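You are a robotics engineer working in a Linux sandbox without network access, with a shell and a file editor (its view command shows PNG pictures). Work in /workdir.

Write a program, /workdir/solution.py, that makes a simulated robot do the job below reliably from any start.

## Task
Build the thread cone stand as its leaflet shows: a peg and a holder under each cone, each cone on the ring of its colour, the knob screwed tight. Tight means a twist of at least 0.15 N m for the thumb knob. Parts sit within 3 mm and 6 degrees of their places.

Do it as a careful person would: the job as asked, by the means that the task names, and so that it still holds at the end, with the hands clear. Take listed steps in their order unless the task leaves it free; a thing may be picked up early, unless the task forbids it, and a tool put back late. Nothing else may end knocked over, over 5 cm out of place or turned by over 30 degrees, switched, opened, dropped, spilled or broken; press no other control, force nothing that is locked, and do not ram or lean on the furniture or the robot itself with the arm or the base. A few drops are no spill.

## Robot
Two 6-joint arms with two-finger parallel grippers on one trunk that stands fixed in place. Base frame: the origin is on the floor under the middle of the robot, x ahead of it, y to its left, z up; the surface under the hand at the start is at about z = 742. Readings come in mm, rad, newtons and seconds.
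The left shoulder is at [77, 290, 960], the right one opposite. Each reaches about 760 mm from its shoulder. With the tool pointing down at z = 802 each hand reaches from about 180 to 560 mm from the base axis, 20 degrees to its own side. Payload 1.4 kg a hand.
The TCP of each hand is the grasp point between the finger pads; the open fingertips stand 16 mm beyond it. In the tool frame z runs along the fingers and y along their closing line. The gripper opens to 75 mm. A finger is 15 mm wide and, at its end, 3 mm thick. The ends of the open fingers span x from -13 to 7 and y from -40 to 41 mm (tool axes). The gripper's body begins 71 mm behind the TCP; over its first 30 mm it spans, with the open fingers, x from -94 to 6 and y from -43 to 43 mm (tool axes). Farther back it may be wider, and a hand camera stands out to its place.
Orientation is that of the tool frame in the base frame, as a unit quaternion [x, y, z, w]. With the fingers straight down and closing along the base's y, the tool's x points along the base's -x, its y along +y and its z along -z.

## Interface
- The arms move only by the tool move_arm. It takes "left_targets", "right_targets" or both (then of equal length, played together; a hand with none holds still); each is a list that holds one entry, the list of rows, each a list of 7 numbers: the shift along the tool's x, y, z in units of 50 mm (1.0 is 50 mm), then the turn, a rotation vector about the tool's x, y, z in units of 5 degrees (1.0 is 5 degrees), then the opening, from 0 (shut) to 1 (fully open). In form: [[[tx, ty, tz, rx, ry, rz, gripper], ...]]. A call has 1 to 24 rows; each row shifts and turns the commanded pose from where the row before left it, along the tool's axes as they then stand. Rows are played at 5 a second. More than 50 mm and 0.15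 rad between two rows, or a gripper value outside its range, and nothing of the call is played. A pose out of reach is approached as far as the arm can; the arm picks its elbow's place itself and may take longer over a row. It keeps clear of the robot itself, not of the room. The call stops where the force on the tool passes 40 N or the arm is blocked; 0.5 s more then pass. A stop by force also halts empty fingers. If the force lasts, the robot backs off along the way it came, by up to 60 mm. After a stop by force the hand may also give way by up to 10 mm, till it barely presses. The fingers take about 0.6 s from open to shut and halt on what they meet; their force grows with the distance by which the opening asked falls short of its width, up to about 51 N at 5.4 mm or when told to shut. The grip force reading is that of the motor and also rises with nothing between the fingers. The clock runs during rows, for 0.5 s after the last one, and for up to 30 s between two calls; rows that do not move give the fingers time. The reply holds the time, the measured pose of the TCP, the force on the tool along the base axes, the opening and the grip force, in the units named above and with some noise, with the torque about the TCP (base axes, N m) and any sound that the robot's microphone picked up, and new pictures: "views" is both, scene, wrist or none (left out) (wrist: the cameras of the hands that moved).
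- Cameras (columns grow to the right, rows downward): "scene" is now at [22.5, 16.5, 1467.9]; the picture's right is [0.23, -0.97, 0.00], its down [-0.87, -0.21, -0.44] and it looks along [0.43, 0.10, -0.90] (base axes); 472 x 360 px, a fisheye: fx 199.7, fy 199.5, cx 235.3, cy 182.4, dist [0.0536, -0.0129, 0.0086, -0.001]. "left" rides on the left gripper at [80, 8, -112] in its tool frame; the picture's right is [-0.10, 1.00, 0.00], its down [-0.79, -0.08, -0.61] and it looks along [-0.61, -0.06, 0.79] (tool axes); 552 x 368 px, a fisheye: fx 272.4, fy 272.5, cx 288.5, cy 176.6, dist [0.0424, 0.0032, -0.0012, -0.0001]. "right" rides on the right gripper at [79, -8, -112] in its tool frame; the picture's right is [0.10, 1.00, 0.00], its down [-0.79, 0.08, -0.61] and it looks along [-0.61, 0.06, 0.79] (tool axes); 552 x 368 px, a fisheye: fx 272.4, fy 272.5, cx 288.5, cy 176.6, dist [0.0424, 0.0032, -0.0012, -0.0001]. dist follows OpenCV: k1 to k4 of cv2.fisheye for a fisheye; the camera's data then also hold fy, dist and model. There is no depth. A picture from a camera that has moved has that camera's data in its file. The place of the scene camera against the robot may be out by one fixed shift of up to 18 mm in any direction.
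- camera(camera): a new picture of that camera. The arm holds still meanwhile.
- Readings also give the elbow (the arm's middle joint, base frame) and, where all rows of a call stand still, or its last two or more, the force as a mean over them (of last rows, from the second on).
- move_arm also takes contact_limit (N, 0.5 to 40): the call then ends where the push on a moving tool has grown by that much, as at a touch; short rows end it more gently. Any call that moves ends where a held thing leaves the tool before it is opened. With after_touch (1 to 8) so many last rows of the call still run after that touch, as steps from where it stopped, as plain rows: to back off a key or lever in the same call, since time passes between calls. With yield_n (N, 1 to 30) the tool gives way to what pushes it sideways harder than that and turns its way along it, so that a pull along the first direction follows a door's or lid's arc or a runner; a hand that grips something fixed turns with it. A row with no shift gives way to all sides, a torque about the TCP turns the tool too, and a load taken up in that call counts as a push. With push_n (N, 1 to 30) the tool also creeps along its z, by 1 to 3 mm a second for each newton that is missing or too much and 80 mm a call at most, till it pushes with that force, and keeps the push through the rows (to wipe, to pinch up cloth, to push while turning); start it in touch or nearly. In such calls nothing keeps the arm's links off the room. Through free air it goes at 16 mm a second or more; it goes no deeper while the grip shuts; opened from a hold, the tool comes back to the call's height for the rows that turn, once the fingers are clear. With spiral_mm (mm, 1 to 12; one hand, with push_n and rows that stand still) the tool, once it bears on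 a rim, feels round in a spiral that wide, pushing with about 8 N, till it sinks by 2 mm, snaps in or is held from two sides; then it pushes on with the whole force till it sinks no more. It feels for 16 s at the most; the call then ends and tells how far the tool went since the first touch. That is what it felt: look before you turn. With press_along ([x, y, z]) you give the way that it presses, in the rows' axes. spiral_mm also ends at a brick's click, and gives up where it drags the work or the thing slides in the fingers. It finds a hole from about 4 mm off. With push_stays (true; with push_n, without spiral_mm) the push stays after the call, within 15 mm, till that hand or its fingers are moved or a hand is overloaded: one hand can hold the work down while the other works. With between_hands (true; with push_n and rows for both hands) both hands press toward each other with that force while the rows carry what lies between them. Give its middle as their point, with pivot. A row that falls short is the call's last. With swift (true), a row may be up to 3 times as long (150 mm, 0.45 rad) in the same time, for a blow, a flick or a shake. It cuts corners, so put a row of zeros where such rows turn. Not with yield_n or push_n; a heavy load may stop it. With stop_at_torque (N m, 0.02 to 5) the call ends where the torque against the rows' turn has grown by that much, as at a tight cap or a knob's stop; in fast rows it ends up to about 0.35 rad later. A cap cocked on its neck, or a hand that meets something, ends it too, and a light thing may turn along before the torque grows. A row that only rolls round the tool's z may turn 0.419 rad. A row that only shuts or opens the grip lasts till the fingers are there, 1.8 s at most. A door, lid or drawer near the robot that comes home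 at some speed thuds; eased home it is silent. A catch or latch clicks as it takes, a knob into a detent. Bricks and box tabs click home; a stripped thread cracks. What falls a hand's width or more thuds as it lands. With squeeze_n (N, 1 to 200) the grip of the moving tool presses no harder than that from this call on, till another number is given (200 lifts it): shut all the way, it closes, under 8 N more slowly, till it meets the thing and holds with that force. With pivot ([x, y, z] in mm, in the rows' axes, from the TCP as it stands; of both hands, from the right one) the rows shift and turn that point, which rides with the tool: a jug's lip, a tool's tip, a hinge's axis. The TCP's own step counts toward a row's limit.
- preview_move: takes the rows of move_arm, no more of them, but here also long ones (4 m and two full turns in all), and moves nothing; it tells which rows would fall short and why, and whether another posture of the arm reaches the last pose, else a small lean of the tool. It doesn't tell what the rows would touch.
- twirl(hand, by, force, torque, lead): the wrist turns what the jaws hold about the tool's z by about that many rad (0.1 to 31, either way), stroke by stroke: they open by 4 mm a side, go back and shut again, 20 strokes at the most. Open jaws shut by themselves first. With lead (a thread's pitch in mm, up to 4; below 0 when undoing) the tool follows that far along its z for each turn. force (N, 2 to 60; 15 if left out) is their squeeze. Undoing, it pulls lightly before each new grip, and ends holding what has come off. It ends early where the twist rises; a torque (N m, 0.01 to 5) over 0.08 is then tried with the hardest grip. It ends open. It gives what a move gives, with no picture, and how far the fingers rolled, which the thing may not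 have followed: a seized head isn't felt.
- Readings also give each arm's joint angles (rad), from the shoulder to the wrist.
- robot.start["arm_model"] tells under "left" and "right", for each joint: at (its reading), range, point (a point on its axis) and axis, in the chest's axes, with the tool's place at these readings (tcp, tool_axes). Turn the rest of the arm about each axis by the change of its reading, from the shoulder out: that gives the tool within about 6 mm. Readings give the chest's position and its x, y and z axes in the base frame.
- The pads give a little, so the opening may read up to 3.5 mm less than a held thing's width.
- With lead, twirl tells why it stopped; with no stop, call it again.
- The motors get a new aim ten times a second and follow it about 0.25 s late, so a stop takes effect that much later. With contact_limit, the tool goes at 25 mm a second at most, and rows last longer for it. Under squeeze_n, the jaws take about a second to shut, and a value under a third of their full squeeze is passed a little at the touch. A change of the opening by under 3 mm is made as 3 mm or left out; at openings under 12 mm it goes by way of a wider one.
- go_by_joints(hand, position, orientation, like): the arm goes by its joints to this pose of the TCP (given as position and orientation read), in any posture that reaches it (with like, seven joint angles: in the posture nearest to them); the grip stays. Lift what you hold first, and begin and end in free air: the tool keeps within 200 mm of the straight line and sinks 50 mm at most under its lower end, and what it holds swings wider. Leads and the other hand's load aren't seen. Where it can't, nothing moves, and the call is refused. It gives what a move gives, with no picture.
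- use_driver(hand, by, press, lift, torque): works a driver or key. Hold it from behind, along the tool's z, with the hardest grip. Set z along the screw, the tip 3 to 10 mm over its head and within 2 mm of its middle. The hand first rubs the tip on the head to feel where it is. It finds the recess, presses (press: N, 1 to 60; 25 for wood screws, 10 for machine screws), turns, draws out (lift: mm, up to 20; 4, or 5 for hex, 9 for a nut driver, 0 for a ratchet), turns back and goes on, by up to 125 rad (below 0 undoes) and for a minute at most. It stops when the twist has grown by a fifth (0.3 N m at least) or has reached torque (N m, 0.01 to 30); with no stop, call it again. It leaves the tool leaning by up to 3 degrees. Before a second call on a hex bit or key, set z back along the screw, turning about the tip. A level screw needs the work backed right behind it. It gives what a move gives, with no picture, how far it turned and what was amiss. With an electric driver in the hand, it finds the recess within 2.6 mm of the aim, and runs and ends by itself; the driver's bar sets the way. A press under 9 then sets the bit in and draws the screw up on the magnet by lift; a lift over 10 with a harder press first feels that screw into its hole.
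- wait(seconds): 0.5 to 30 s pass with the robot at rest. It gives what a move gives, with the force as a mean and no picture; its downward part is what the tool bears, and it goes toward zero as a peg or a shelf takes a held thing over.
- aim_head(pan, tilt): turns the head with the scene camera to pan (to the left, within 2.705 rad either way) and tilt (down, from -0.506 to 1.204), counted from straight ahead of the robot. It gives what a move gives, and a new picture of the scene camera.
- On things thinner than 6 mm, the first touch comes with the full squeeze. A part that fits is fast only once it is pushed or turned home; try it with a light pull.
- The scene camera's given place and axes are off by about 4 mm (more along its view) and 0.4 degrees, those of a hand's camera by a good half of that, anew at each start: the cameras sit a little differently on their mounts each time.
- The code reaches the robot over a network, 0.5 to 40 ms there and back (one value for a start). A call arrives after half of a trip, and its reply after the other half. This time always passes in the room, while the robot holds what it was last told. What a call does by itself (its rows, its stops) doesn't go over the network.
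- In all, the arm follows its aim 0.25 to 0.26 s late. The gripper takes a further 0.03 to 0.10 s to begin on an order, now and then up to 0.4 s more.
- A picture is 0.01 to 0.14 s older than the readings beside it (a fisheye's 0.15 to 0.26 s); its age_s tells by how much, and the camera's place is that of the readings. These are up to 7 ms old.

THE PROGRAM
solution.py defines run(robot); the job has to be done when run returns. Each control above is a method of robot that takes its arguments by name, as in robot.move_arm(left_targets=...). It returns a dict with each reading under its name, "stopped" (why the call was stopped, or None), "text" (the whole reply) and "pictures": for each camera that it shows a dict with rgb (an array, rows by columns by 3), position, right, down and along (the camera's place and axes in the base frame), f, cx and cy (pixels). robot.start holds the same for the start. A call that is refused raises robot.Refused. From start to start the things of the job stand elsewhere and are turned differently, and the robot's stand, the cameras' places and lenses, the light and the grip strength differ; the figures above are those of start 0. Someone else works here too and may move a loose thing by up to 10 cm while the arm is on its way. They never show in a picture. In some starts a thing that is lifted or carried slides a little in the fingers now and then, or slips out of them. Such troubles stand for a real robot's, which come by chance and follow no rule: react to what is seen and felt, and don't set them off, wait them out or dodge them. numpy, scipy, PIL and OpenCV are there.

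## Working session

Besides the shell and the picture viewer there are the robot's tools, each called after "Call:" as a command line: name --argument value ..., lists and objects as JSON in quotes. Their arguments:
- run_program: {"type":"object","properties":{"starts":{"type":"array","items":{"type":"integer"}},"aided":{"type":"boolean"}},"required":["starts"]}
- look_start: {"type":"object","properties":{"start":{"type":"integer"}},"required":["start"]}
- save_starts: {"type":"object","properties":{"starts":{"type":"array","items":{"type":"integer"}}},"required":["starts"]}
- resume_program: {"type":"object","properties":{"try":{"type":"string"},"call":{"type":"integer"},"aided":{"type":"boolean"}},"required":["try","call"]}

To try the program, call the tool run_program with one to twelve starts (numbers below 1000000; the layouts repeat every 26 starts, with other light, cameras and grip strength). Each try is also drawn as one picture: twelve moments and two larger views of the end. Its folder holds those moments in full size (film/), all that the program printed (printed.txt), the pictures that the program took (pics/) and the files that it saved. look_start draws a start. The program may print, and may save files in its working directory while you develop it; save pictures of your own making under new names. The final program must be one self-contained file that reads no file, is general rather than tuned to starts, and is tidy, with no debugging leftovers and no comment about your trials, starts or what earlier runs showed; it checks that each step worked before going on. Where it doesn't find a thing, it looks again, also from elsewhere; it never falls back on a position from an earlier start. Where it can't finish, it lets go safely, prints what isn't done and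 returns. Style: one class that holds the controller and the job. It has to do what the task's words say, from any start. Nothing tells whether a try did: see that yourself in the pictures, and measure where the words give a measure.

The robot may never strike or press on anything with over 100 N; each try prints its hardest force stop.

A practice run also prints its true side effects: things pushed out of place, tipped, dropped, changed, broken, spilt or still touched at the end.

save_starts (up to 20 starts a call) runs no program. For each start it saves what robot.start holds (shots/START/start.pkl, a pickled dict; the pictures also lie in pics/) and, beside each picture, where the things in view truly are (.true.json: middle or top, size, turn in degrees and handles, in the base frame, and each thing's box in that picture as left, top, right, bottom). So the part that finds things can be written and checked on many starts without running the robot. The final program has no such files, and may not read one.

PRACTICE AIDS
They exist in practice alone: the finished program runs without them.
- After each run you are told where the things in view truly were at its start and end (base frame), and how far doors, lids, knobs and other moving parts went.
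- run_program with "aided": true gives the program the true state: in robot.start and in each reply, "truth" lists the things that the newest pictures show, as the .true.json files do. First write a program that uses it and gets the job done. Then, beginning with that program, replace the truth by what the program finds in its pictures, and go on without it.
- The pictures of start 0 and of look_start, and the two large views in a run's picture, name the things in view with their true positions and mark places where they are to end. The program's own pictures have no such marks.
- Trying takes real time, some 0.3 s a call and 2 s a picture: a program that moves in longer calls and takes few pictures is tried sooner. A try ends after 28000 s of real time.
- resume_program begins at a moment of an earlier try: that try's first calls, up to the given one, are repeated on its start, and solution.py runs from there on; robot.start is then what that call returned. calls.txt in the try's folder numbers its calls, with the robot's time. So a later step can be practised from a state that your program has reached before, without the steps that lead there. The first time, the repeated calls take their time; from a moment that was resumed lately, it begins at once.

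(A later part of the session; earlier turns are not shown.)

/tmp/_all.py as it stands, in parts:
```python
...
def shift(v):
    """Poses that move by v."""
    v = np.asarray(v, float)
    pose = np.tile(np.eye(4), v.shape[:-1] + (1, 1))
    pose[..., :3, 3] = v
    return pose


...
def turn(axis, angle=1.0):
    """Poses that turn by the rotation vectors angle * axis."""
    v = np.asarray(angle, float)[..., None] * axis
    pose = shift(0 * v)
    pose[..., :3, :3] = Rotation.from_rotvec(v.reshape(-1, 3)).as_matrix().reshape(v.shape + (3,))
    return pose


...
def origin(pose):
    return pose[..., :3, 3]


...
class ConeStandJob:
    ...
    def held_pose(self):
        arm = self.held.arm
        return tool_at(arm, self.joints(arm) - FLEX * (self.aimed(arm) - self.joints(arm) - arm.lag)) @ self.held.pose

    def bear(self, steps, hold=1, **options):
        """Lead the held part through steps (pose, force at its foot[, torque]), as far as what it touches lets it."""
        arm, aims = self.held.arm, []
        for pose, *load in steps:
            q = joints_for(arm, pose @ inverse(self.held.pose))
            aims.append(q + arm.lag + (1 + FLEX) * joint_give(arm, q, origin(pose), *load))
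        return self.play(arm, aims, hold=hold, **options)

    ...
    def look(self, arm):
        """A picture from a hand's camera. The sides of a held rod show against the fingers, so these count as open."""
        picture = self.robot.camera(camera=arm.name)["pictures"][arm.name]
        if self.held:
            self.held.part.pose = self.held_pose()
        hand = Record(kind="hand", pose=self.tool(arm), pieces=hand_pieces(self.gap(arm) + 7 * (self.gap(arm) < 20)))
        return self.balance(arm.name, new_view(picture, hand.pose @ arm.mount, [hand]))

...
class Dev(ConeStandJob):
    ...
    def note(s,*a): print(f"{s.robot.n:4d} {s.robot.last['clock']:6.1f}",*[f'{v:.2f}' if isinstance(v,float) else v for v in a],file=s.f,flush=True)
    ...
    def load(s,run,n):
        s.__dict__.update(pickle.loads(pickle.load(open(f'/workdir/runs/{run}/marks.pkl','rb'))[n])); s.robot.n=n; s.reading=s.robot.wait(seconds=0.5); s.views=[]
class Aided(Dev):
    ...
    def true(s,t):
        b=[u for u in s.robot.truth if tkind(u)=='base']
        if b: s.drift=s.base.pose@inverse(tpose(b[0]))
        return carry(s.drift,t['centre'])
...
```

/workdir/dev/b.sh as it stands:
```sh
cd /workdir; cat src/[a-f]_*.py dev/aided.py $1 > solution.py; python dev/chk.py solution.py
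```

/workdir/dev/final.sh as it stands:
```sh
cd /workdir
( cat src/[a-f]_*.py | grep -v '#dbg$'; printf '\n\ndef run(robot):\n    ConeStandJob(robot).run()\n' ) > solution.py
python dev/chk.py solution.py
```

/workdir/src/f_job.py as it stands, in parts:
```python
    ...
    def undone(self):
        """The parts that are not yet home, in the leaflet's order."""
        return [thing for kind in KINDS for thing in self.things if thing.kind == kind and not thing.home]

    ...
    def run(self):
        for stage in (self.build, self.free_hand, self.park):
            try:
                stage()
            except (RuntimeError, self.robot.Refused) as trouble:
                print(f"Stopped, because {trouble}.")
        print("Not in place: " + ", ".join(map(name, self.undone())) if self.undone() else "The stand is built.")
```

```bash
cd /workdir; sh dev/final.sh; for s in 218 152; do echo "== $s"; awk '/pretend/{f=1} f&&/RELAY|HOLE|THREAD|TROUBLE|=====|SEARCH|LOST|END/{print}' runs/048_start$s/notes.txt | head -27 | awk '{$2="";print}' | sed 's/\[ */[/g; s/  */ /g; s/\.0\b//g' | cut -c1-90 | paste -sd';'; grep turned runs/048_start$s/notes.txt | tail -3 | sed 's/  */ /g'; done
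```

```text
== 218
107 TROUBLE pretend upside down;107 RELAY knob left [644.9 290.1 761. ] [319.2 237.5 760.3] 12.93 13 90.00;110 HOLE 0.06842792 -1.00;126 RELAY knob left [318.6 235.8 756.6] [352.2 211.8 744.1] 20.49 13 0.00;143 ===== knob left 30.00 40.70 [353.4 210.6 742. ] None;145 HOLE 1.4375777 1.00;145 TROUBLE the knob is the other way up;166 RELAY knob left [349.1 213. 759.8] [315.3 240. 760.5] -47.08 13 90.00;169 HOLE 0.9998028 -1.00;185 RELAY knob left [312.9 238.6 756.6] [421.7 245.5 744.1] 21.47 13 0.00;201 ===== knob left 30.00 40.68 [426.7 245.7 742. ] None;203 HOLE 0.050227284 1.00;210 TROUBLE injected offset;226 THREAD [3.5 -6. 26.8] 0.81 0.86 true [3.2 -4.7 27.5] tilt 1/0;229 TROUBLE injected offset;244 THREAD [-6.8 2.3 26.8] 0.82 0.94 true [-6.7 2.3 26.5] tilt 1/2;263 THREAD [4.4 -12.7 21.8] 0.84 0.89 true [3.8 -11.9 22.5] tilt 3/3;300 THREAD [0. -1.4 23.8] 0.84 0.96 true [0.8 -1.2 23.5] tilt 3/3;305 ===== FINISH knob right 35.00 65.69;478 END mast[0,0,114]t0 cros[0,0,202]t0 knob[0,0,221]t0
 468 891.2 turned [-2.8 -0.7 1.1] rot [ 0.1 -0.5 1.3] F [4.9, 1.9, 6.2] T [-0.12, 0.29, 0.24]
 469 892.2 turned [-2.8 -0.8 1.4] rot [ 0. -0.7 1.5] F [6.8, 3.1, 5.7] T [-0.05, 0.22, 0.37]
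 470 893.2 turned [-1.8 -0.2 1.1] rot [-0.1 -0.4 0.1] F [-3.8, -2.1, 0.2] T [0.09, 0.03, -0.01]
== 152
105 TROUBLE pretend upside down;105 RELAY knob left [231.5 127.1 761. ] [315. -239.4 760.4] 12.99 13 90.00;108 HOLE 0.0016260743 -1.00;123 RELAY knob right [313.1 -239.1 756.6] [421.7 -245.5 744.1] -44.56 13 0.00;144 ===== knob right 30.00 40.71 [422.2 -245.3 742. ] None;146 HOLE 1.2919097 1.00;146 TROUBLE the knob is the other way up;167 RELAY knob right [419.5 -245.8 758.6] [386.8 -343.9 760.4] -89.33 13 90.00;170 HOLE 1.6249378 -1.00;183 RELAY knob right [385.1 -342.1 756.6] [352.2 -313.2 744.1] 21.58 13 0.00;200 ===== knob right 30.00 40.82 [354.8 -314.2 742. ] None;202 HOLE 0.046265423 1.00;209 TROUBLE injected offset;222 THREAD [6.4 21.1 17.5] 0.84 0.81 true [20.8 -5.7 17.5] tilt 1/1;225 TROUBLE injected offset;242 THREAD [-2. -8.6 26.4] 0.83 0.89 true [-7.9 1.7 27.5] tilt 1/3;245 TROUBLE the knob can't be fitted as it is held;275 ===== knob right 30.00 38.22 [348.6 -312. 740.7] None;278 HOLE 0.04897523 1.00;303 THREAD [1.4 0. 23.5] 0.82 0.96 true [0. 0. 23.5] tilt 2/2;308 ===== FINISH knob left 20.00 78.12;438 END mast[0,0,114]t0 cros[0,-1,202]t0 knob[0,0,221]t0
 429 860.8 turned [-1.3 0.9 3.7] rot [-0.1 -0.1 1.3] F [0.3, -1.1, 3.8] T [0.08, 0.09, 0.27]
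 430 861.8 turned [-0.9 0.6 3.7] rot [-0.1 -0. 1.9] F [0.1, -1.8, 2.3] T [0.06, 0.04, 0.37]
 431 863.4 turned [-0.4 0.4 2.7] rot [ 0. 0.1 -0.1] F [-4.8, 4.4, 0.1] T [-0.01, 0.01, 0.0]
```

```bash
cd /workdir && cp solution.py dev/final_049.py && cp -r src dev/src_049 && awk 'length>120' solution.py | wc -l; grep -c -E "dbg|truth|self\.note" solution.py; diff dev/final_045.py solution.py
```

```text
0
0
607a608
> HOLE_DARK = 0.35  # the knob's hole is at least this much darker than its face
755a757,763
> def hole_depth(view, part):
>     """How much darker the upper end of a standing part is in its middle than round that."""
>     circles = np.multiply.outer([1, 3, 7], turn(Z, np.arange(12) * np.pi / 6)[:, :3, 0])
>     light = sample(view.tone, project(view, middle(part) + KINDS[part.kind].height / 2 * Z + circles))[..., 2]
>     return np.median(light[-1]) - light[:-1].min()
> 
> 
1331,1332c1339,1341
<         """From just above a loose part, see that it is still there, and exactly where."""
<         found = locate([self.look(arm)], part, self.known(part), shift(middle(part)), [4.5, 4.5, 2.5, 0, 0, 2])
---
>         """From just above a loose part, see that it is still there, exactly where, and the knob's way up."""
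>         view = self.look(arm)
>         found = locate([view], part, self.known(part), shift(middle(part)), [4.5, 4.5, 2.5, 0, 0, 2])
1337a1347,1355
>         if part.kind == "knob" and found.score > GONE and not is_lying(part.pose):
>             if (hole_depth(view, part) > HOLE_DARK) == is_upright(part.pose):
>                 part.pose = about(middle(part), turn(X, np.pi)) @ part.pose
>                 raise RuntimeError("the knob is the other way up")
> 
>     def find_fitted(self, view, thing, spreads):
>         """Find a part of the stand, which can lean with the rod that bears it."""
>         foot = self.base.pose @ shift(origin(thing.seat) * [1, 1, 0] + MAST_FOOT * Z)
>         return locate([view], thing, self.known(thing), foot, spreads)
1435d1452
<                 foot = self.base.pose @ shift(origin(seat) * [1, 1, 0] + MAST_FOOT * Z)
1437c1454
<                 found = locate([view], thing, self.known(thing), foot, [0.6 * spread] * 3 + [tilt, tilt, 1])
---
>                 found = self.find_fitted(view, thing, [0.6 * spread] * 3 + [tilt, tilt, 1])
1522c1539,1550
<         return height <= spec.entry - spec.sink
---
>         return height <= spec.entry - spec.sink and (self.held.part.kind != "knob" or self.takes_thread(goal))
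> 
>     def takes_thread(self, goal):
>         """Give the knob its first turn and see that it is on the screw. If it is beside that, turn it back."""
>         arm, end = self.held.arm, self.stroke_end(goal)
>         self.turn_down(goal, 0, end)
>         cross = self.find_fitted(self.look(arm), self.fitted("cross")[0], [2] * 6)
>         *aside, _ = origin(inverse(cross.pose) @ self.tool(arm) @ self.held.pose)
>         beside = cross.score > FOUND and np.hypot(*aside) > 5
>         if beside:
>             self.turn_down(goal, end, 0)
>         return not beside
1593,1595c1621
<         if part.kind == "knob":
<             self.turn_down(goal, 0, self.stroke_end(goal))
<         elif KINDS[part.kind].entry > 20:
---
>         if KINDS[part.kind].entry > 20:
1635c1661
<         here, steps = shift(self.height_over(goal) * Z) @ goal, int(max(start - end, 0) / 0.13) + 2
---
>         here, steps = shift(self.height_over(goal) * Z) @ goal, int(abs(start - end) / 0.13) + 2
1648,1649c1674,1675
<                 reached = heading(inverse(goal) @ self.held_pose())
<                 self.turn_down(goal, angle, reached + MAST_PLAY, squeeze_n=LIGHT_GRIP / 3)
---
>                 eased = heading(inverse(goal) @ self.held_pose()) + MAST_PLAY
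>                 self.turn_down(goal, eased, eased, squeeze_n=LIGHT_GRIP / 3)
1787c1813,1814
<         if scores[i, j] < 0 and self.relay(parts[i]):
---
>         hole_unseen = kind == "knob" and is_lying(parts[i].pose)
>         if (scores[i, j] < 0 or hole_unseen) and self.relay(parts[i]):
```

Call:
run_program --starts '[220,221,222,223,224,225]'

```text
start 220: the program ran to its end; ended at 1224 s after 693 calls; force stops 1, the hardest at 55 N; side effects: none; picture: runs/049_start220/film.png
truly, at the start (base frame, mm): cone stand base middle [501.0, 111.0, 762.0], turned -78.0 degrees; spool peg middle [441.0, 465.0, 802.0], turned -72.0 degrees; cone holder middle [291.0, 157.0, 763.0], turned 40.0 degrees; red thread cone middle [660.0, -137.0, 806.0], turned 64.0 degrees; spool peg middle [456.0, 417.0, 802.0], turned -72.0 degrees; cone holder middle [369.0, 249.0, 763.0], turned -34.0 degrees; yellow thread cone middle [512.0, -46.0, 806.0], turned 28.0 degrees; spool peg middle [471.0, 370.0, 802.0], turned -72.0 degrees; cone holder middle [261.0, 486.0, 763.0], turned 30.0 degrees; green thread cone middle [323.0, 20.0, 806.0], turned -140.0 degrees; spool peg middle [487.0, 322.0, 802.0], turned -72.0 degrees; cone holder middle [493.0, 576.0, 763.0], turned 112.0 degrees; blue thread cone middle [604.0, -41.0, 806.0], turned -179.0 degrees; square mast middle [502.0, 275.0, 861.0], turned -72.0 degrees; thread guide cross middle [388.0, -140.0, 758.0], turned 51.0 degrees; thumb knob middle [291.0, 299.0, 758.0], turned 28.0 degrees
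truly, at the end (base frame, mm): cone stand base middle [502.0, 112.0, 762.0], turned -78.0 degrees; red thread cone middle [437.0, 152.0, 832.0], turned 77.0 degrees; yellow thread cone middle [462.0, 49.0, 832.0], turned 50.0 degrees; green thread cone middle [563.0, 73.0, 832.0], turned -108.0 degrees; blue thread cone middle [541.0, 172.0, 832.0], turned 113.0 degrees; square mast middle [502.0, 112.0, 863.0], turned -78.0 degrees; thread guide cross middle [501.0, 112.0, 951.0], turned 101.0 degrees; thumb knob middle [502.0, 112.0, 969.0], turned 91.0 degrees
The stand is built.

start 221: the program ran to its end; ended at 1096 s after 589 calls; force stops 0; side effects: none; picture: runs/049_start221/film.png
truly, at the start (base frame, mm): cone stand base middle [379.0, 25.0, 762.0], turned -167.0 degrees; spool peg middle [458.0, 524.0, 803.0], turned -81.0 degrees; cone holder middle [298.0, 300.0, 763.0], turned 5.0 degrees; red thread cone middle [555.0, 104.0, 806.0], turned 145.0 degrees; spool peg middle [466.0, 475.0, 803.0], turned -81.0 degrees; cone holder middle [396.0, 234.0, 763.0], turned -124.0 degrees; yellow thread cone middle [696.0, -178.0, 806.0], turned -168.0 degrees; spool peg middle [474.0, 425.0, 803.0], turned -81.0 degrees; cone holder middle [557.0, 266.0, 763.0], turned 11.0 degrees; green thread cone middle [537.0, -127.0, 806.0], turned 104.0 degrees; spool peg middle [482.0, 376.0, 803.0], turned -81.0 degrees; cone holder middle [254.0, 459.0, 763.0], turned 40.0 degrees; blue thread cone middle [616.0, -68.0, 806.0], turned -82.0 degrees; square mast middle [490.0, 327.0, 861.0], turned -81.0 degrees; thread guide cross middle [380.0, -184.0, 758.0], turned -164.0 degrees; thumb knob middle [349.0, 372.0, 759.0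], turned 50.0 degrees
truly, at the end (base frame, mm): cone stand base middle [379.0, 25.0, 762.0], turned -167.0 degrees; red thread cone middle [418.0, 87.0, 832.0], turned 62.0 degrees; yellow thread cone middle [315.0, 65.0, 832.0], turned -127.0 degrees; green thread cone middle [340.0, -37.0, 832.0], turned 147.0 degrees; blue thread cone middle [441.0, -13.0, 832.0], turned 8.0 degrees; square mast middle [379.0, 25.0, 863.0], turned -169.0 degrees; thread guide cross middle [379.0, 25.0, 951.0], turned -170.0 degrees; thumb knob middle [379.0, 25.0, 970.0], turned 32.0 degrees
The stand is built.

start 222: the program ran to its end; ended at 1051 s after 576 calls; force stops 0; side effects: none; picture: runs/049_start222/film.png
truly, at the start (base frame, mm): cone stand base middle [335.0, -109.0, 748.0], turned -5.0 degrees; spool peg middle [541.0, 122.0, 789.0], turned -100.0 degrees; cone holder middle [616.0, 16.0, 749.0], turned 108.0 degrees; red thread cone middle [420.0, -330.0, 792.0], turned -15.0 degrees; spool peg middle [532.0, 73.0, 789.0], turned -100.0 degrees; cone holder middle [386.0, 276.0, 749.0], turned 107.0 degrees; yellow thread cone middle [375.0, -445.0, 792.0], turned -89.0 degrees; spool peg middle [524.0, 23.0, 789.0], turned -100.0 degrees; cone holder middle [432.0, 160.0, 749.0], turned -154.0 degrees; green thread cone middle [466.0, -508.0, 792.0], turned 82.0 degrees; spool peg middle [515.0, -26.0, 789.0], turned -100.0 degrees; cone holder middle [483.0, -232.0, 749.0], turned -48.0 degrees; blue thread cone middle [583.0, -333.0, 792.0], turned 83.0 degrees; square mast middle [507.0, -75.0, 847.0], turned -100.0 degrees; thread guide cross middle [260.0, -352.0, 744.0], turned 16.0 degrees; thumb knob middle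 [330.0, 213.0, 745.0], turned -4.0 degrees
truly, at the end (base frame, mm): cone stand base middle [335.0, -109.0, 748.0], turned -5.0 degrees; spool peg middle [278.0, -156.0, 791.0], turned -134.0 degrees; cone holder middle [287.0, -52.0, 775.0], turned 72.0 degrees; red thread cone middle [277.0, -155.0, 818.0], turned 27.0 degrees; spool peg middle [383.0, -165.0, 791.0], turned -123.0 degrees; cone holder middle [391.0, -62.0, 775.0], turned 0.0 degrees; yellow thread cone middle [382.0, -166.0, 818.0], turned -72.0 degrees; spool peg middle [391.0, -62.0, 791.0], turned -56.0 degrees; green thread cone middle [390.0, -64.0, 818.0], turned 120.0 degrees; spool peg middle [287.0, -52.0, 791.0], turned -96.0 degrees; cone holder middle [383.0, -165.0, 775.0], turned -128.0 degrees; blue thread cone middle [288.0, -52.0, 818.0], turned -74.0 degrees; square mast middle [335.0, -109.0, 849.0], turned -94.0 degrees; thread guide cross middle [335.0, -109.0, 937.0], turned 176.0 degrees; thumb knob middle [335.0, -109.0, 956.0], turned 32.0 degrees
The stand is built.

start 223: the program ran to its end; ended at 1255 s after 686 calls; force stops 0; side effects: none; picture: runs/049_start223/film.png
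truly, at the start (base frame, mm): cone stand base middle [503.0, 52.0, 745.0], turned -176.0 degrees; spool peg middle [427.0, 408.0, 785.0], turned -78.0 degrees; cone holder middle [316.0, 235.0, 746.0], turned -133.0 degrees; red thread cone middle [300.0, -56.0, 789.0], turned 39.0 degrees; spool peg middle [438.0, 359.0, 785.0], turned -78.0 degrees; cone holder middle [321.0, 161.0, 746.0], turned -100.0 degrees; yellow thread cone middle [285.0, 52.0, 789.0], turned -166.0 degrees; spool peg middle [449.0, 310.0, 785.0], turned -78.0 degrees; cone holder middle [671.0, 302.0, 746.0], turned -160.0 degrees; green thread cone middle [586.0, -113.0, 789.0], turned -132.0 degrees; spool peg middle [459.0, 261.0, 785.0], turned -78.0 degrees; cone holder middle [271.0, 453.0, 746.0], turned 79.0 degrees; blue thread cone middle [569.0, -225.0, 789.0], turned 161.0 degrees; square mast middle [470.0, 212.0, 844.0], turned -78.0 degrees; thread guide cross middle [397.0, -215.0, 741.0], turned -135.0 degrees; thumb knob middle [318.0, 351.0, 741.0], turned -48.0 degrees
truly, at the end (base frame, mm): cone stand base middle [503.0, 52.0, 745.0], turned -176.0 degrees; red thread cone middle [550.0, 109.0, 815.0], turned -72.0 degrees; yellow thread cone middle [446.0, 101.0, 815.0], turned -153.0 degrees; green thread cone middle [453.0, -5.0, 815.0], turned -103.0 degrees; blue thread cone middle [558.0, 1.0, 815.0], turned -129.0 degrees; square mast middle [503.0, 52.0, 846.0], turned -86.0 degrees; thread guide cross middle [502.0, 52.0, 934.0], turned -87.0 degrees; thumb knob middle [503.0, 52.0, 952.0], turned -101.0 degrees
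Looking again, because the left arm was stopped: stopped in row 6 (left hand): the held thing left the tool; the commanded pose is now the measured one.
Looking again, because the left arm was stopped: stopped in row 5 (left hand): the held thing left the tool; the commanded pose is now the measured one.
The stand is built.

start 224: the program ran to its end; ended at 1168 s after 653 calls; force stops 0; side effects: none; picture: runs/049_start224/film.png
truly, at the start (base frame, mm): cone stand base middle [447.0, 59.0, 745.0], turned -82.0 degrees; spool peg middle [486.0, 421.0, 785.0], turned -83.0 degrees; cone holder middle [293.0, 22.0, 746.0], turned 62.0 degrees; red thread cone middle [581.0, -252.0, 789.0], turned 11.0 degrees; spool peg middle [492.0, 372.0, 785.0], turned -83.0 degrees; cone holder middle [428.0, 223.0, 746.0], turned 61.0 degrees; yellow thread cone middle [312.0, -103.0, 789.0], turned 133.0 degrees; spool peg middle [499.0, 322.0, 785.0], turned -83.0 degrees; cone holder middle [258.0, 333.0, 746.0], turned 88.0 degrees; green thread cone middle [704.0, -228.0, 789.0], turned 108.0 degrees; spool peg middle [505.0, 273.0, 785.0], turned -83.0 degrees; cone holder middle [312.0, 250.0, 746.0], turned -72.0 degrees; blue thread cone middle [589.0, -85.0, 789.0], turned -31.0 degrees; square mast middle [512.0, 223.0, 844.0], turned -83.0 degrees; thread guide cross middle [447.0, -297.0, 741.0], turned -164.0 degrees; thumb knob middle [560.0, 436.0, 741.0], turned -115.0 degrees
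truly, at the end (base frame, mm): cone stand base middle [447.0, 59.0, 745.0], turned -82.0 degrees; red thread cone middle [388.0, 104.0, 815.0], turned 2.0 degrees; yellow thread cone middle [403.0, 1.0, 815.0], turned 114.0 degrees; green thread cone middle [505.0, 12.0, 815.0], turned -126.0 degrees; blue thread cone middle [493.0, 117.0, 815.0], turned -98.0 degrees; square mast middle [447.0, 59.0, 846.0], turned -83.0 degrees; thread guide cross middle [447.0, 59.0, 934.0], turned -172.0 degrees; thumb knob middle [447.0, 59.0, 952.0], turned -135.0 degrees
The stand is built.

start 225: the program ran to its end; ended at 1204 s after 680 calls; force stops 0; side effects: none; picture: runs/049_start225/film.png
truly, at the start (base frame, mm): cone stand base middle [451.0, 32.0, 750.0], turned 168.0 degrees; spool peg middle [642.0, 389.0, 790.0], turned -120.0 degrees; cone holder middle [334.0, 297.0, 751.0], turned 50.0 degrees; red thread cone middle [429.0, -287.0, 794.0], turned 36.0 degrees; spool peg middle [617.0, 346.0, 790.0], turned -120.0 degrees; cone holder middle [438.0, 319.0, 751.0], turned -112.0 degrees; yellow thread cone middle [438.0, -169.0, 794.0], turned -142.0 degrees; spool peg middle [592.0, 302.0, 790.0], turned -120.0 degrees; cone holder middle [609.0, 8.0, 751.0], turned 1.0 degrees; green thread cone middle [571.0, -169.0, 794.0], turned -74.0 degrees; spool peg middle [568.0, 259.0, 790.0], turned -120.0 degrees; cone holder middle [371.0, 199.0, 751.0], turned 104.0 degrees; blue thread cone middle [273.0, -47.0, 794.0], turned 20.0 degrees; square mast middle [543.0, 215.0, 849.0], turned -120.0 degrees; thread guide cross middle [296.0, -216.0, 746.0], turned 81.0 degrees; thumb knob middle [429.0, 443.0, 746.0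], turned -119.0 degrees
truly, at the end (base frame, mm): cone stand base middle [449.0, 33.0, 750.0], turned 169.0 degrees; cone holder middle [387.0, -9.0, 777.0], turned 31.0 degrees; red thread cone middle [508.0, 75.0, 820.0], turned 0.0 degrees; yellow thread cone middle [408.0, 96.0, 820.0], turned -130.0 degrees; green thread cone middle [386.0, -10.0, 820.0], turned -62.0 degrees; spool peg middle [387.0, -8.0, 792.0], turned 80.0 degrees; blue thread cone middle [488.0, -30.0, 820.0], turned -158.0 degrees; square mast middle [449.0, 33.0, 851.0], turned -101.0 degrees; thread guide cross middle [449.0, 32.0, 939.0], turned 168.0 degrees; thumb knob middle [449.0, 33.0, 957.0], turned -148.0 degrees
Looking again, because the left arm could not get where it was sent.
The stand is built.
```

```bash
cd /workdir; cat > dev/judge.py <<'E'
import sys,numpy as np
R={"r":(-52,-52),"y":(52,-52),"g":(52,52),"b":(-52,52)}
for l in sys.stdin:
    v=list(map(float,l.split())); s,bx,by,bz,a=v[:5]; a=np.radians(a); M=np.array([[np.cos(a),np.sin(a)],[-np.sin(a),np.cos(a)]]); P=np.array(v[5:]).reshape(-1,3)
    print(int(s),*[f"{n}:{np.linalg.norm(M@(p[:2]-[bx,by])-R.get(n,(0,0))):.1f}/z{p[2]-bz:.0f}" for n,p in zip(['r','y','g','b','mast','cross','knob'],P)])
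E
python dev/judge.py <<'E'
220 502 112 762 -78 437 152 832 462 49 832 563 73 832 541 172 832 502 112 863 501 112 951 502 112 969
221 379 25 762 -167 418 87 832 315 65 832 340 -37 832 441 -13 832 379 25 863 379 25 951 379 25 970
222 335 -109 748 -5 277 -155 818 382 -166 818 390 -64 818 288 -52 818 335 -109 849 335 -109 937 335 -109 956
223 503 52 745 -176 550 109 815 446 101 815 453 -5 815 558 1 815 503 52 846 502 52 934 503 52 952
224 447 59 745 -82 388 104 815 403 1 815 505 12 815 493 117 815 447 59 846 447 59 934 447 59 952
225 449 33 750 169 508 75 820 408 96 820 386 -10 820 488 -30 820 449 33 851 449 32 939 449 33 957
E
for s in 220 223 225; do echo $s; awk 'NF>4' runs/049_start$s/calls.txt | cut -c1-200 | head; ls runs/049_start$s/pics | grep png | sed 's/.png//; s/_left/L/; s/_right/R/' | tr '\n' ' '; echo; done
```

```text
220 r:3.3/z70 y:1.3/z70 g:1.3/z70 b:2.0/z70 mast:0.0/z101 cross:1.0/z189 knob:0.0/z207
221 r:0.4/z70 y:1.9/z70 g:0.4/z70 b:1.0/z70 mast:0.0/z101 cross:0.0/z189 knob:0.0/z208
222 r:2.1/z70 y:0.7/z70 g:2.6/z70 b:0.7/z70 mast:0.0/z101 cross:0.0/z189 knob:0.0/z208
223 r:1.9/z70 y:1.7/z70 g:2.3/z70 b:2.8/z70 mast:0.0/z101 cross:1.0/z189 knob:0.0/z207
224 r:0.8/z70 y:0.8/z70 g:2.8/z70 b:1.9/z70 mast:0.0/z101 cross:0.0/z189 knob:0.0/z207
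225 r:2.2/z70 y:2.0/z70 g:2.8/z70 b:2.9/z70 mast:0.0/z101 cross:1.0/z189 knob:0.0/z207
220
000L 000R 000_scene 004_scene 006L 009L 011L 014L 016L 019L 021L 025R 028R 030R 033R 035R 038R 040R 044R 046R 049R 051R 053R 058L 060L 063L 065L 067L 070L 077L 079L 104L 106L 108L 114L 116L 140L 142L 145L 150L 152L 169L 171L 173L 189L 191L 193L 201L 203L 228L 230L 232L 240L 242L 254L 256L 258L 263L 267L 281L 284L 289R 294R 297R 312R 315R 319L 324L 326L 346L 348L 353R 358R 360R 377R 379R 384L 393L 395L 406L 408L 412R 419R 421R 434R 437R 439R 444R 446R 459R 461R 464R 469R 471R 483R 485R 491L 496L 498L 510L 512L 514L 520L 522L 537L 554L 570L 574L 576L 578L 743L 745L 
223
000L 000R 000_scene 004_scene 007L 009L 012L 014L 017L 019L 022L 026R 028R 031R 033R 036R 038R 041R 045R 047R 050R 052R 054R 059L 061L 064L 066L 068L 071L 076L 079L 106L 108L 110L 116L 120L 143L 145L 149L 154L 157L 179L 181L 183L 189L 191L 214L 216L 218L 223L 225L 239L 241L 244L 249L 251L 264L 266L 271R 276R 278R 295R 297R 299R 305R 307R 324R 326R 329L 334L 336L 352L 354L 358R 363R 365R 377R 379R 384L 389L 395L 397L 400L 402L 404L 407R 409R 411R 413R 415R 420L 425L 428L 440L 442L 445R 450R 452R 465R 467R 470L 475L 482L 484L 487L 489L 491L 494R 496R 498R 500R 502R 505L 511L 513L 525L 527L 529L 534L 536L 553L 555L 557L 562L 564L 584L 587L 589L 591L 737L 739L 
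225
000L 000R 000_scene 004_scene 006L 009L 011L 014L 016L 019L 021L 025R 028R 030R 033R 035R 038R 040R 043R 045R 048R 050R 052R 057L 059L 062L 064L 066L 069L 076L 078L 103L 105L 107L 116L 119L 146L 148L 150L 158L 160L 180L 183L 186L 193L 196L 217L 219L 221L 229L 231L 244L 246L 248L 253L 255L 272L 274L 279R 284R 286R 305R 307R 312L 317L 319L 339L 341L 346R 351R 353R 366R 368R 372L 377L 380L 392L 394L 399R 407R 410R 423R 425R 430L 436L 438L 450L 453L 456R 461R 463R 473R 475R 480L 487L 489L 505L 507L 509L 515L 517L 535L 538L 542L 544L 546L 548L 550L 553R 555R 557R 560R 562R 565L 708L 710L 712L 730L 732L 
```

View /workdir/runs/049_start223/film.png

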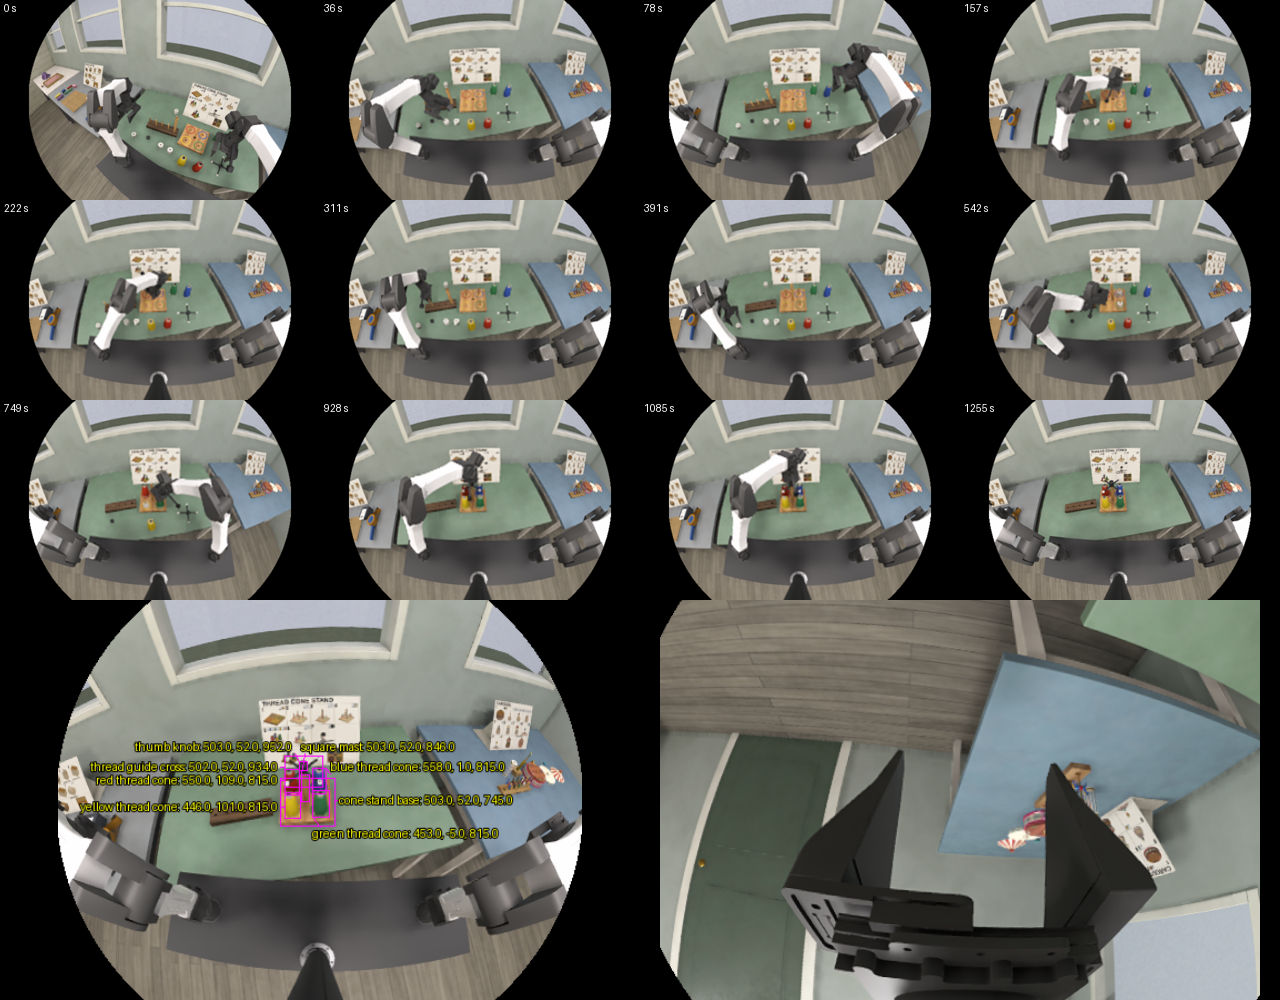

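```bash
cd /workdir && python - <<'E'
import re,glob,numpy as np
D={}
for f in sorted(glob.glob('runs/0[34]*/notes.txt')):
    for l in open(f):
        if ' END ' in l and 'knob' in l and len(re.findall('cone',l))>=3:
            for k,v,t in re.findall(r'(\w+)\[([^]]*)\]t(\d+)',l):
                x,y,z=map(int,v.split(','))
                if k in('peg','hold','cone'): D.setdefault(k,[]).append((abs(x)-52,abs(y)-52,z,int(t)))
for k,v in D.items():
    v=np.array(v); r=np.hypot(v[:,0],v[:,1]); print(k,len(v),'rms',np.sqrt((r**2).mean()).round(2),dict(zip(*[a.tolist() for a in np.unique(r.round(1),return_counts=True)])),'z',np.unique(v[:,2]),'tilt',np.bincount(v[:,3]))
E
python - <<'E'
import json,glob
f=sorted(glob.glob('/workdir/shots/*/pics/*scene.true.json'))[0]
d=json.load(open(f)); d=d if isinstance(d,list) else d.get('things',d)
for t in d:
    if t['name'] in('red thread cone','cone stand base'): print(t)
print([t for t in d if t['name']=='cone holder'][0])
E
awk '/===== .* cone/{f++} /===== cross/{f=0} f' runs/040_start136/notes.txt | grep -E '=====|hold |slid|push|eased|VERIFY' | awk '{$1="";$2="";print}' | sed 's/\[ */[/g; s/  */ /g; s/ T \[.*//; s/ base \[.*//' | cut -c1-150
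```

```text
cone 120 rms 1.72 {0.0: 11, 1.0: 33, 1.4: 23, 2.0: 23, 2.2: 22, 2.8: 3, 3.0: 1, 3.2: 3, 3.6: 1} z [83] tilt [120]
peg 36 rms 0.96 {0.0: 11, 1.0: 17, 1.4: 8} z [55 56 57 64] tilt [ 4 31  1]
hold 31 rms 1.08 {0.0: 8, 1.0: 16, 1.4: 5, 2.2: 2} z [40] tilt [31]
{'name': 'cone stand base', 'centre': [362.0, 84.0, 755.0], 'size': [200.0, 200.0, 26.0], 'yaw': -97.0, 'tilt': 0, 'foot_top_z': [742.0, 768.0], 'box': [207, 154, 272, 214]}
{'name': 'red thread cone', 'centre': [519.0, -235.0, 799.0], 'size': [58.0, 58.0, 114.0], 'yaw': 61.0, 'tilt': 0, 'foot_top_z': [742.0, 856.0], 'box': [313, 157, 328, 173]}
{'name': 'cone holder', 'centre': [269.0, 301.0, 756.0], 'size': [43.0, 43.0, 28.0], 'yaw': -167.0, 'tilt': 0, 'foot_top_z': [742.0, 770.0], 'box': [176, 186, 188, 198]}
 ===== red cone right 20.00 40.43 [370. -488.8 742. ] red
 hold [0.4 0.1 -0.1] [-0.1 -0.1 -0. ] 0.96 0.99 err [3. -1.5 -0.7] tilt 1.2/1 -> [3.4 -1.7 -0.8] tilt 1.1/1 gap 45.60
 hold [0.1 0. -0.2] [0. -0.1 -0. ] 0.95 0.99 err [-0.9 1.4 -0.1] tilt 0.9/1 -> [-0.8 1.6 -0.4] tilt 0.9/1 gap 45.60
 slid [-0.6 -1.5 0.6] rot [-0.2 0.2 -0. ] F [0.0, 0.0, -1.4]
 push 10 [-0.8 -0.5 -1.5] rot [-0.1 0.2 0.1] F [1.3, 0.7, 8.2]
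 eased [-1.4 0.1 -1.2] rot [0.1 0.2 0. ] F [2.7, 2.0, 0.1]
 VERIFY red cone 0.00 [-1. -0.1 -1.1] 0.94 1.00 true [0.2 1.2 0. ] tilt 0
 ===== blue cone right 10.00 43.61 [546.8 -312.5 742. ] blue
 hold [-0.2 0.2 0. ] [-0.2 -0. -0. ] 0.91 0.96 err [2.8 -1.3 0.5] tilt 0.7/1 -> [2.6 -1.2 0.5] tilt 0.7/1 gap 43.70
 hold [-0.2 0. 0.1] [-0. 0. -0.] 0.90 0.97 err [1.5 -2.2 -0.3] tilt 0.7/1 -> [1.3 -2.2 -0.2] tilt 0.7/1 gap 43.50
 slid [-0.1 -0.8 -0.3] rot [-0.1 0.2 -0.3] F [0.9, -0.1, 0.0]
 push 10 [0.4 -0.4 -0.2] rot [0.1 -0.2 -0.1] F [1.4, -0.7, 9.0]
 eased [-0.6 0.2 -0.2] rot [0. 0.1 -0.1] F [-0.8, -1.3, 0.3]
 VERIFY blue cone 0.00 [-0.1 -1.3 -0.3] 0.85 1.00 true [-0.7 2.2 0. ] tilt 0
 ===== yellow cone right 10.00 44.12 [539.5 -460.7 742. ] yellow
 hold [0.8 0.1 -0. ] [-0.1 -0.2 0. ] 0.91 0.96 err [1.2 1.7 -0. ] tilt 1.2/1 -> [2. 1.4 -0. ] tilt 1.0/1 gap 45.60
 hold [0. 0. -0.] [-0.1 -0.1 0. ] 0.90 0.96 err [-1.1 1.7 -0.6] tilt 0.5/0 -> [-1. 1.7 -0.6] tilt 0.4/0 gap 45.60
 slid [-0.9 0.9 0.1] rot [-0.3 0.5 -0. ] F [0.9, 0.8, -0.5]
 push 10 [-0.6 1.2 -0.6] rot [0. 0.1 0.2] F [-0.3, -0.8, 8.6]
 eased [-0.5 0.7 -0.1] rot [-0.2 0.3 -0. ] F [5.1, 5.4, 0.7]
 VERIFY yellow cone 0.00 [-1.2 0.8 0.1] 0.90 1.00 true [1. -0. 0.] tilt 0
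 ===== green cone right 35.00 44.39 [430.1 -370.7 742. ] green
 hold [0. 0.5 -0.4] [-0.2 -0.1 0. ] 0.89 1.00 err [2.3 -0.5 1.2] tilt 1.4/1 -> [2.5 -0.2 0.8] tilt 1.3/1 gap 44.20
 hold [0.2 0. -0.1] [-0. -0. 0.] 0.90 1.00 err [1.5 1. -0. ] tilt 0.5/0 -> [1.6 1.1 -0.2] tilt 0.4/0 gap 44.20
 slid [-1. -0.3 -0.3] rot [-0.3 0. -0.2] F [3.0, 1.8, -0.7]
 push 10 [-0. 0.6 -0.2] rot [-0.1 -0. -0.4] F [0.0, -0.4, 8.8]
 eased [-0.7 0.2 -0.6] rot [-0.1 0. -0.3] F [-1.6, -1.5, -0.5]
 VERIFY green cone 0.00 [0.4 -0.1 -0.7] 0.89 1.00 true [0.4 0. 0. ] tilt 0
```

```bash
cd /workdir && cat > dev/m13.py <<'E'
class Play(Aided):
    def open_seats(s,kind):
        return {c:v for c,v in Aided.open_seats(s,kind).items() if c in('red',None)}
    def leave(s,goal,felt):
        if s.held.part.kind=='cone':
            arm=s.held.arm
            for k in range(12):
                w=turn(Z,k*np.pi/6)[:3,0]
                s.bear([(shift(1.5*Z+3*w)@goal,f*w) for f in (2,3.5,3.5)],hold=2); s.look(arm)
                T={t['name']:t for t in s.robot.truth}; c,b=T['red thread cone'],T['cone stand base']
                s.note('PLAY',k*30,np.subtract(c['centre'],b['centre']),c['tilt'],b['centre'],b['yaw'],origin(s.held_pose()-goal))
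            raise SystemExit
        return Aided.leave(s,goal,felt)
def main(job):
    job.__class__=Play; seen=set()
    for t in job.things:
        if t.kind in('mast','cross','knob') or t.kind=='cone' and t.colour!='red': t.home=True
    Play.undone=lambda s:[t for t in Aided.undone(s) if t.seat is not None or s.open_seats(t.kind)]
    job.QUIET=True
    job.run()
E
sh dev/b.sh dev/m13.py
```

```text
unused time
```

Call:
run_program --starts '[222]' --aided true

```text
start 222: the program ran to its end; ended at 271 s after 151 calls; force stops 0; side effects: cs red is still touched; picture: runs/050_start222/film.png
truly, at the start (base frame, mm): cone stand base middle [335.0, -109.0, 748.0], turned -5.0 degrees; spool peg middle [541.0, 122.0, 789.0], turned -100.0 degrees; cone holder middle [616.0, 16.0, 749.0], turned 108.0 degrees; red thread cone middle [420.0, -330.0, 792.0], turned -15.0 degrees; spool peg middle [532.0, 73.0, 789.0], turned -100.0 degrees; cone holder middle [386.0, 276.0, 749.0], turned 107.0 degrees; yellow thread cone middle [375.0, -445.0, 792.0], turned -89.0 degrees; spool peg middle [524.0, 23.0, 789.0], turned -100.0 degrees; cone holder middle [432.0, 160.0, 749.0], turned -154.0 degrees; green thread cone middle [466.0, -508.0, 792.0], turned 82.0 degrees; spool peg middle [515.0, -26.0, 789.0], turned -100.0 degrees; cone holder middle [483.0, -232.0, 749.0], turned -48.0 degrees; blue thread cone middle [583.0, -333.0, 792.0], turned 83.0 degrees; square mast middle [507.0, -75.0, 847.0], turned -100.0 degrees; thread guide cross middle [260.0, -352.0, 744.0], turned 16.0 degrees; thumb knob middle [330.0, 213.0, 745.0], turned -4.0 degrees
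truly, at the end (base frame, mm): cone stand base middle [335.0, -109.0, 748.0], turned -5.0 degrees; cone holder middle [616.0, 16.0, 749.0], turned 108.0 degrees; red thread cone middle [283.0, -158.0, 819.0], turned 10.0 degrees; cone holder middle [280.0, -157.0, 776.0], turned 40.0 degrees; yellow thread cone middle [375.0, -445.0, 792.0], turned -89.0 degrees; spool peg middle [280.0, -158.0, 792.0], turned -94.0 degrees; cone holder middle [432.0, 160.0, 749.0], turned -154.0 degrees; green thread cone middle [466.0, -508.0, 792.0], turned 82.0 degrees; spool peg middle [515.0, -26.0, 789.0], turned -100.0 degrees; cone holder middle [483.0, -232.0, 749.0], turned -48.0 degrees; blue thread cone middle [583.0, -333.0, 792.0], turned 83.0 degrees; square mast middle [506.0, -75.0, 847.0], turned -100.0 degrees; thread guide cross middle [260.0, -352.0, 744.0], turned 16.0 degrees; thumb knob middle [330.0, 213.0, 745.0], turned -4.0 degrees; peg holder middle [523.0, 21.0, 748.0], turned -100.0 degrees
```

```bash
cd /workdir && sh dev/final.sh; cmp solution.py dev/final_049.py; grep -E 'PLAY|TROUBLE|Error' runs/050_start222/notes.txt | sed 's/  */ /g'
```

```text
 127 249.3 PLAY 0 [-43. -43. 75.] 13 [335.0, -109.0, 748.0] -5.00 [20.1 4.7 4.8]
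 129 250.9 PLAY 30 [-43. -42. 75.] 14 [335.0, -109.0, 748.0] -5.00 [19.7 8.6 4.9]
 131 252.4 PLAY 60 [-45. -40. 75.] 14 [335.0, -109.0, 748.0] -5.00 [16.9 11.8 4.8]
 133 254.0 PLAY 90 [-47. -39. 75.] 13 [335.0, -109.0, 748.0] -5.00 [14.9 12.7 4.8]
 135 255.6 PLAY 120 [-51. -40. 74.] 9 [335.0, -109.0, 748.0] -5.00 [ 8.9 11.7 4.2]
 137 257.2 PLAY 150 [-61. -46. 71.] 1 [335.0, -109.0, 748.0] -5.00 [-6. 3.9 1.2]
 139 258.8 PLAY 180 [-63. -47. 72.] 3 [335.0, -109.0, 748.0] -5.00 [-9.6 2.1 2.2]
 141 260.4 PLAY 210 [-64. -49. 72.] 4 [335.0, -109.0, 748.0] -5.00 [-9.9 -1.1 2.8]
 143 262.0 PLAY 240 [-63. -51. 72.] 5 [335.0, -109.0, 748.0] -5.00 [-9.5 -4.8 2.6]
 145 263.6 PLAY 270 [-60. -52. 72.] 4 [335.0, -109.0, 748.0] -5.00 [-5.5 -5.6 2.9]
 147 265.1 PLAY 300 [-57. -51. 71.] 2 [335.0, -109.0, 748.0] -5.00 [-0.6 -5. 2. ]
 149 267.2 PLAY 330 [-52. -49. 71.] 2 [335.0, -109.0, 748.0] -5.00 [ 6.3 -2.3 1.9]
```

```bash
cd /workdir && cat > dev/s3.py <<'E'
import re,glob,sys,numpy as np
np.set_printoptions(precision=2,suppress=True,linewidth=200)
V=lambda s:np.array(list(map(float,s.replace(',',' ').split())))
rows=[]
for f in sorted(sum([glob.glob(f'/workdir/runs/{a}/notes.txt') for a in sys.argv[1:]],[])):
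    c=None
    for l in open(f):
        B=re.findall(r'\[([^]]*)\]',l); w=l.split()
        if len(w)<4: continue
        if w[2]=='=====': c=dict(col=w[3],arm=w[5],tilt=float(w[6]),run=f.split('/')[-2]) if w[4]=='cone' else None
        elif w[2] in('TROUBLE','RELAY'): c=None
        elif c is None: continue
        elif w[2]=='bring': c['way']=V(B[0])[:2]; c['way']/=np.linalg.norm(c['way'])
        elif w[2]=='hold' and len(B)>=4: c['err']=V(B[3]); c['gap']=float(w[-1]); c['corr']=c.get('corr',0)+V(B[0])
        elif w[2] in('slid','eased'): c[w[2]]=V(B[0])
        elif w[2]=='VERIFY' and len(B)==3 and 'eased' in c and 'way' in c and 'err' in c:
            a=np.radians(float(w[-1])); c['est']=V(B[0]); c['true']=np.array([[np.cos(a),-np.sin(a)],[np.sin(a),np.cos(a)]])@V(B[1])[:2]; rows.append(c); c=None
def T(c,v): x=c['way']; return np.array([x@v[:2],x[0]*v[1]-x[1]*v[0]])
def rep(R,name):
    print(name,len(R))
    if not R: return
    for k,fn in dict(true=lambda c:c['true'],hold_err=lambda c:c['err'],slid=lambda c:c['slid'],eased=lambda c:c['eased'],est=lambda c:c['est'],est_err=lambda c:c['est'][:2]-c['true'],true_minus_eased=lambda c:c['true']-c['eased'][:2]).items():
        A=np.array([T(c,fn(c)) for c in R]); W=np.array([fn(c)[:2] for c in R]); print(f'  {k:17s} tool',A.mean(0),A.std(0),' world',W.mean(0),'rms',np.sqrt((A**2).sum(1).mean()).round(2))
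if __name__=='__main__':
    for a in('left','right'): rep([c for c in rows if c['arm']==a],a)
    A=np.array([[1,c['gap']-44.5,(c['tilt']-20)/10] for c in rows])
    for k,fn in dict(tme=lambda c:c['true']-c['eased'][:2],est_err=lambda c:c['est'][:2]-c['true']).items():
        Y=np.array([T(c,fn(c)) for c in rows]); x=np.linalg.lstsq(A,Y,rcond=None)[0]; print(k,x.T.round(2).tolist(),(Y-A@x).std(0))
    print('gaps',np.percentile([c['gap'] for c in rows],[0,10,50,90,100]),'corr',np.mean([c['corr'] for c in rows],0))
E
python dev/s3.py '03[2-9]*' '040*'
```

```text
left 28
  true              tool [-0.92 -0.28] [0.95 0.98]  world [-0.72  0.77] rms 1.67
  hold_err          tool [0.45 0.25] [1.43 1.02]  world [ 0.54 -0.45] rms 1.83
  slid              tool [-0.78  0.42] [1.06 1.01]  world [-0.43  0.76] rms 1.71
  eased             tool [0.18 0.05] [1.57 1.29]  world [-0.29 -0.09] rms 2.04
  est               tool [-0.57  0.13] [1.12 1.13]  world [-0.28  0.62] rms 1.7
  est_err           tool [0.35 0.41] [1.25 0.77]  world [ 0.44 -0.15] rms 1.56
  true_minus_eased  tool [-1.1  -0.32] [1.59 0.99]  world [-0.44  0.86] rms 2.2
right 109
  true              tool [-0.41  0.16] [1.07 1.14]  world [-0.71 -0.07] rms 1.63
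  hold_err          tool [0.48 0.23] [1.19 1.21]  world [0.23 0.45] rms 1.78
  slid              tool [-0.31 -0.01] [1.4  1.02]  world [-0.54 -0.35] rms 1.76
  eased             tool [0.16 0.26] [1.45 1.28]  world [-0.41  0.18] rms 1.96
  est               tool [-0.1   0.29] [0.83 1.1 ]  world [-0.56  0.03] rms 1.41
  est_err           tool [0.31 0.13] [0.74 0.86]  world [0.16 0.1 ] rms 1.18
  true_minus_eased  tool [-0.57 -0.1 ] [1.57 1.24]  world [-0.31 -0.25] rms 2.09
tme [[-0.48, 0.03, -0.27], [-0.11, 0.08, -0.03]] [1.45 1.19]
est_err [[0.32, 0.07, 0.02], [0.18, 0.13, 0.05]] [0.86 0.84]
gaps [38.1 43.2 44.3 45.5 46.1] corr [-0.13  0.08  0.02]
```

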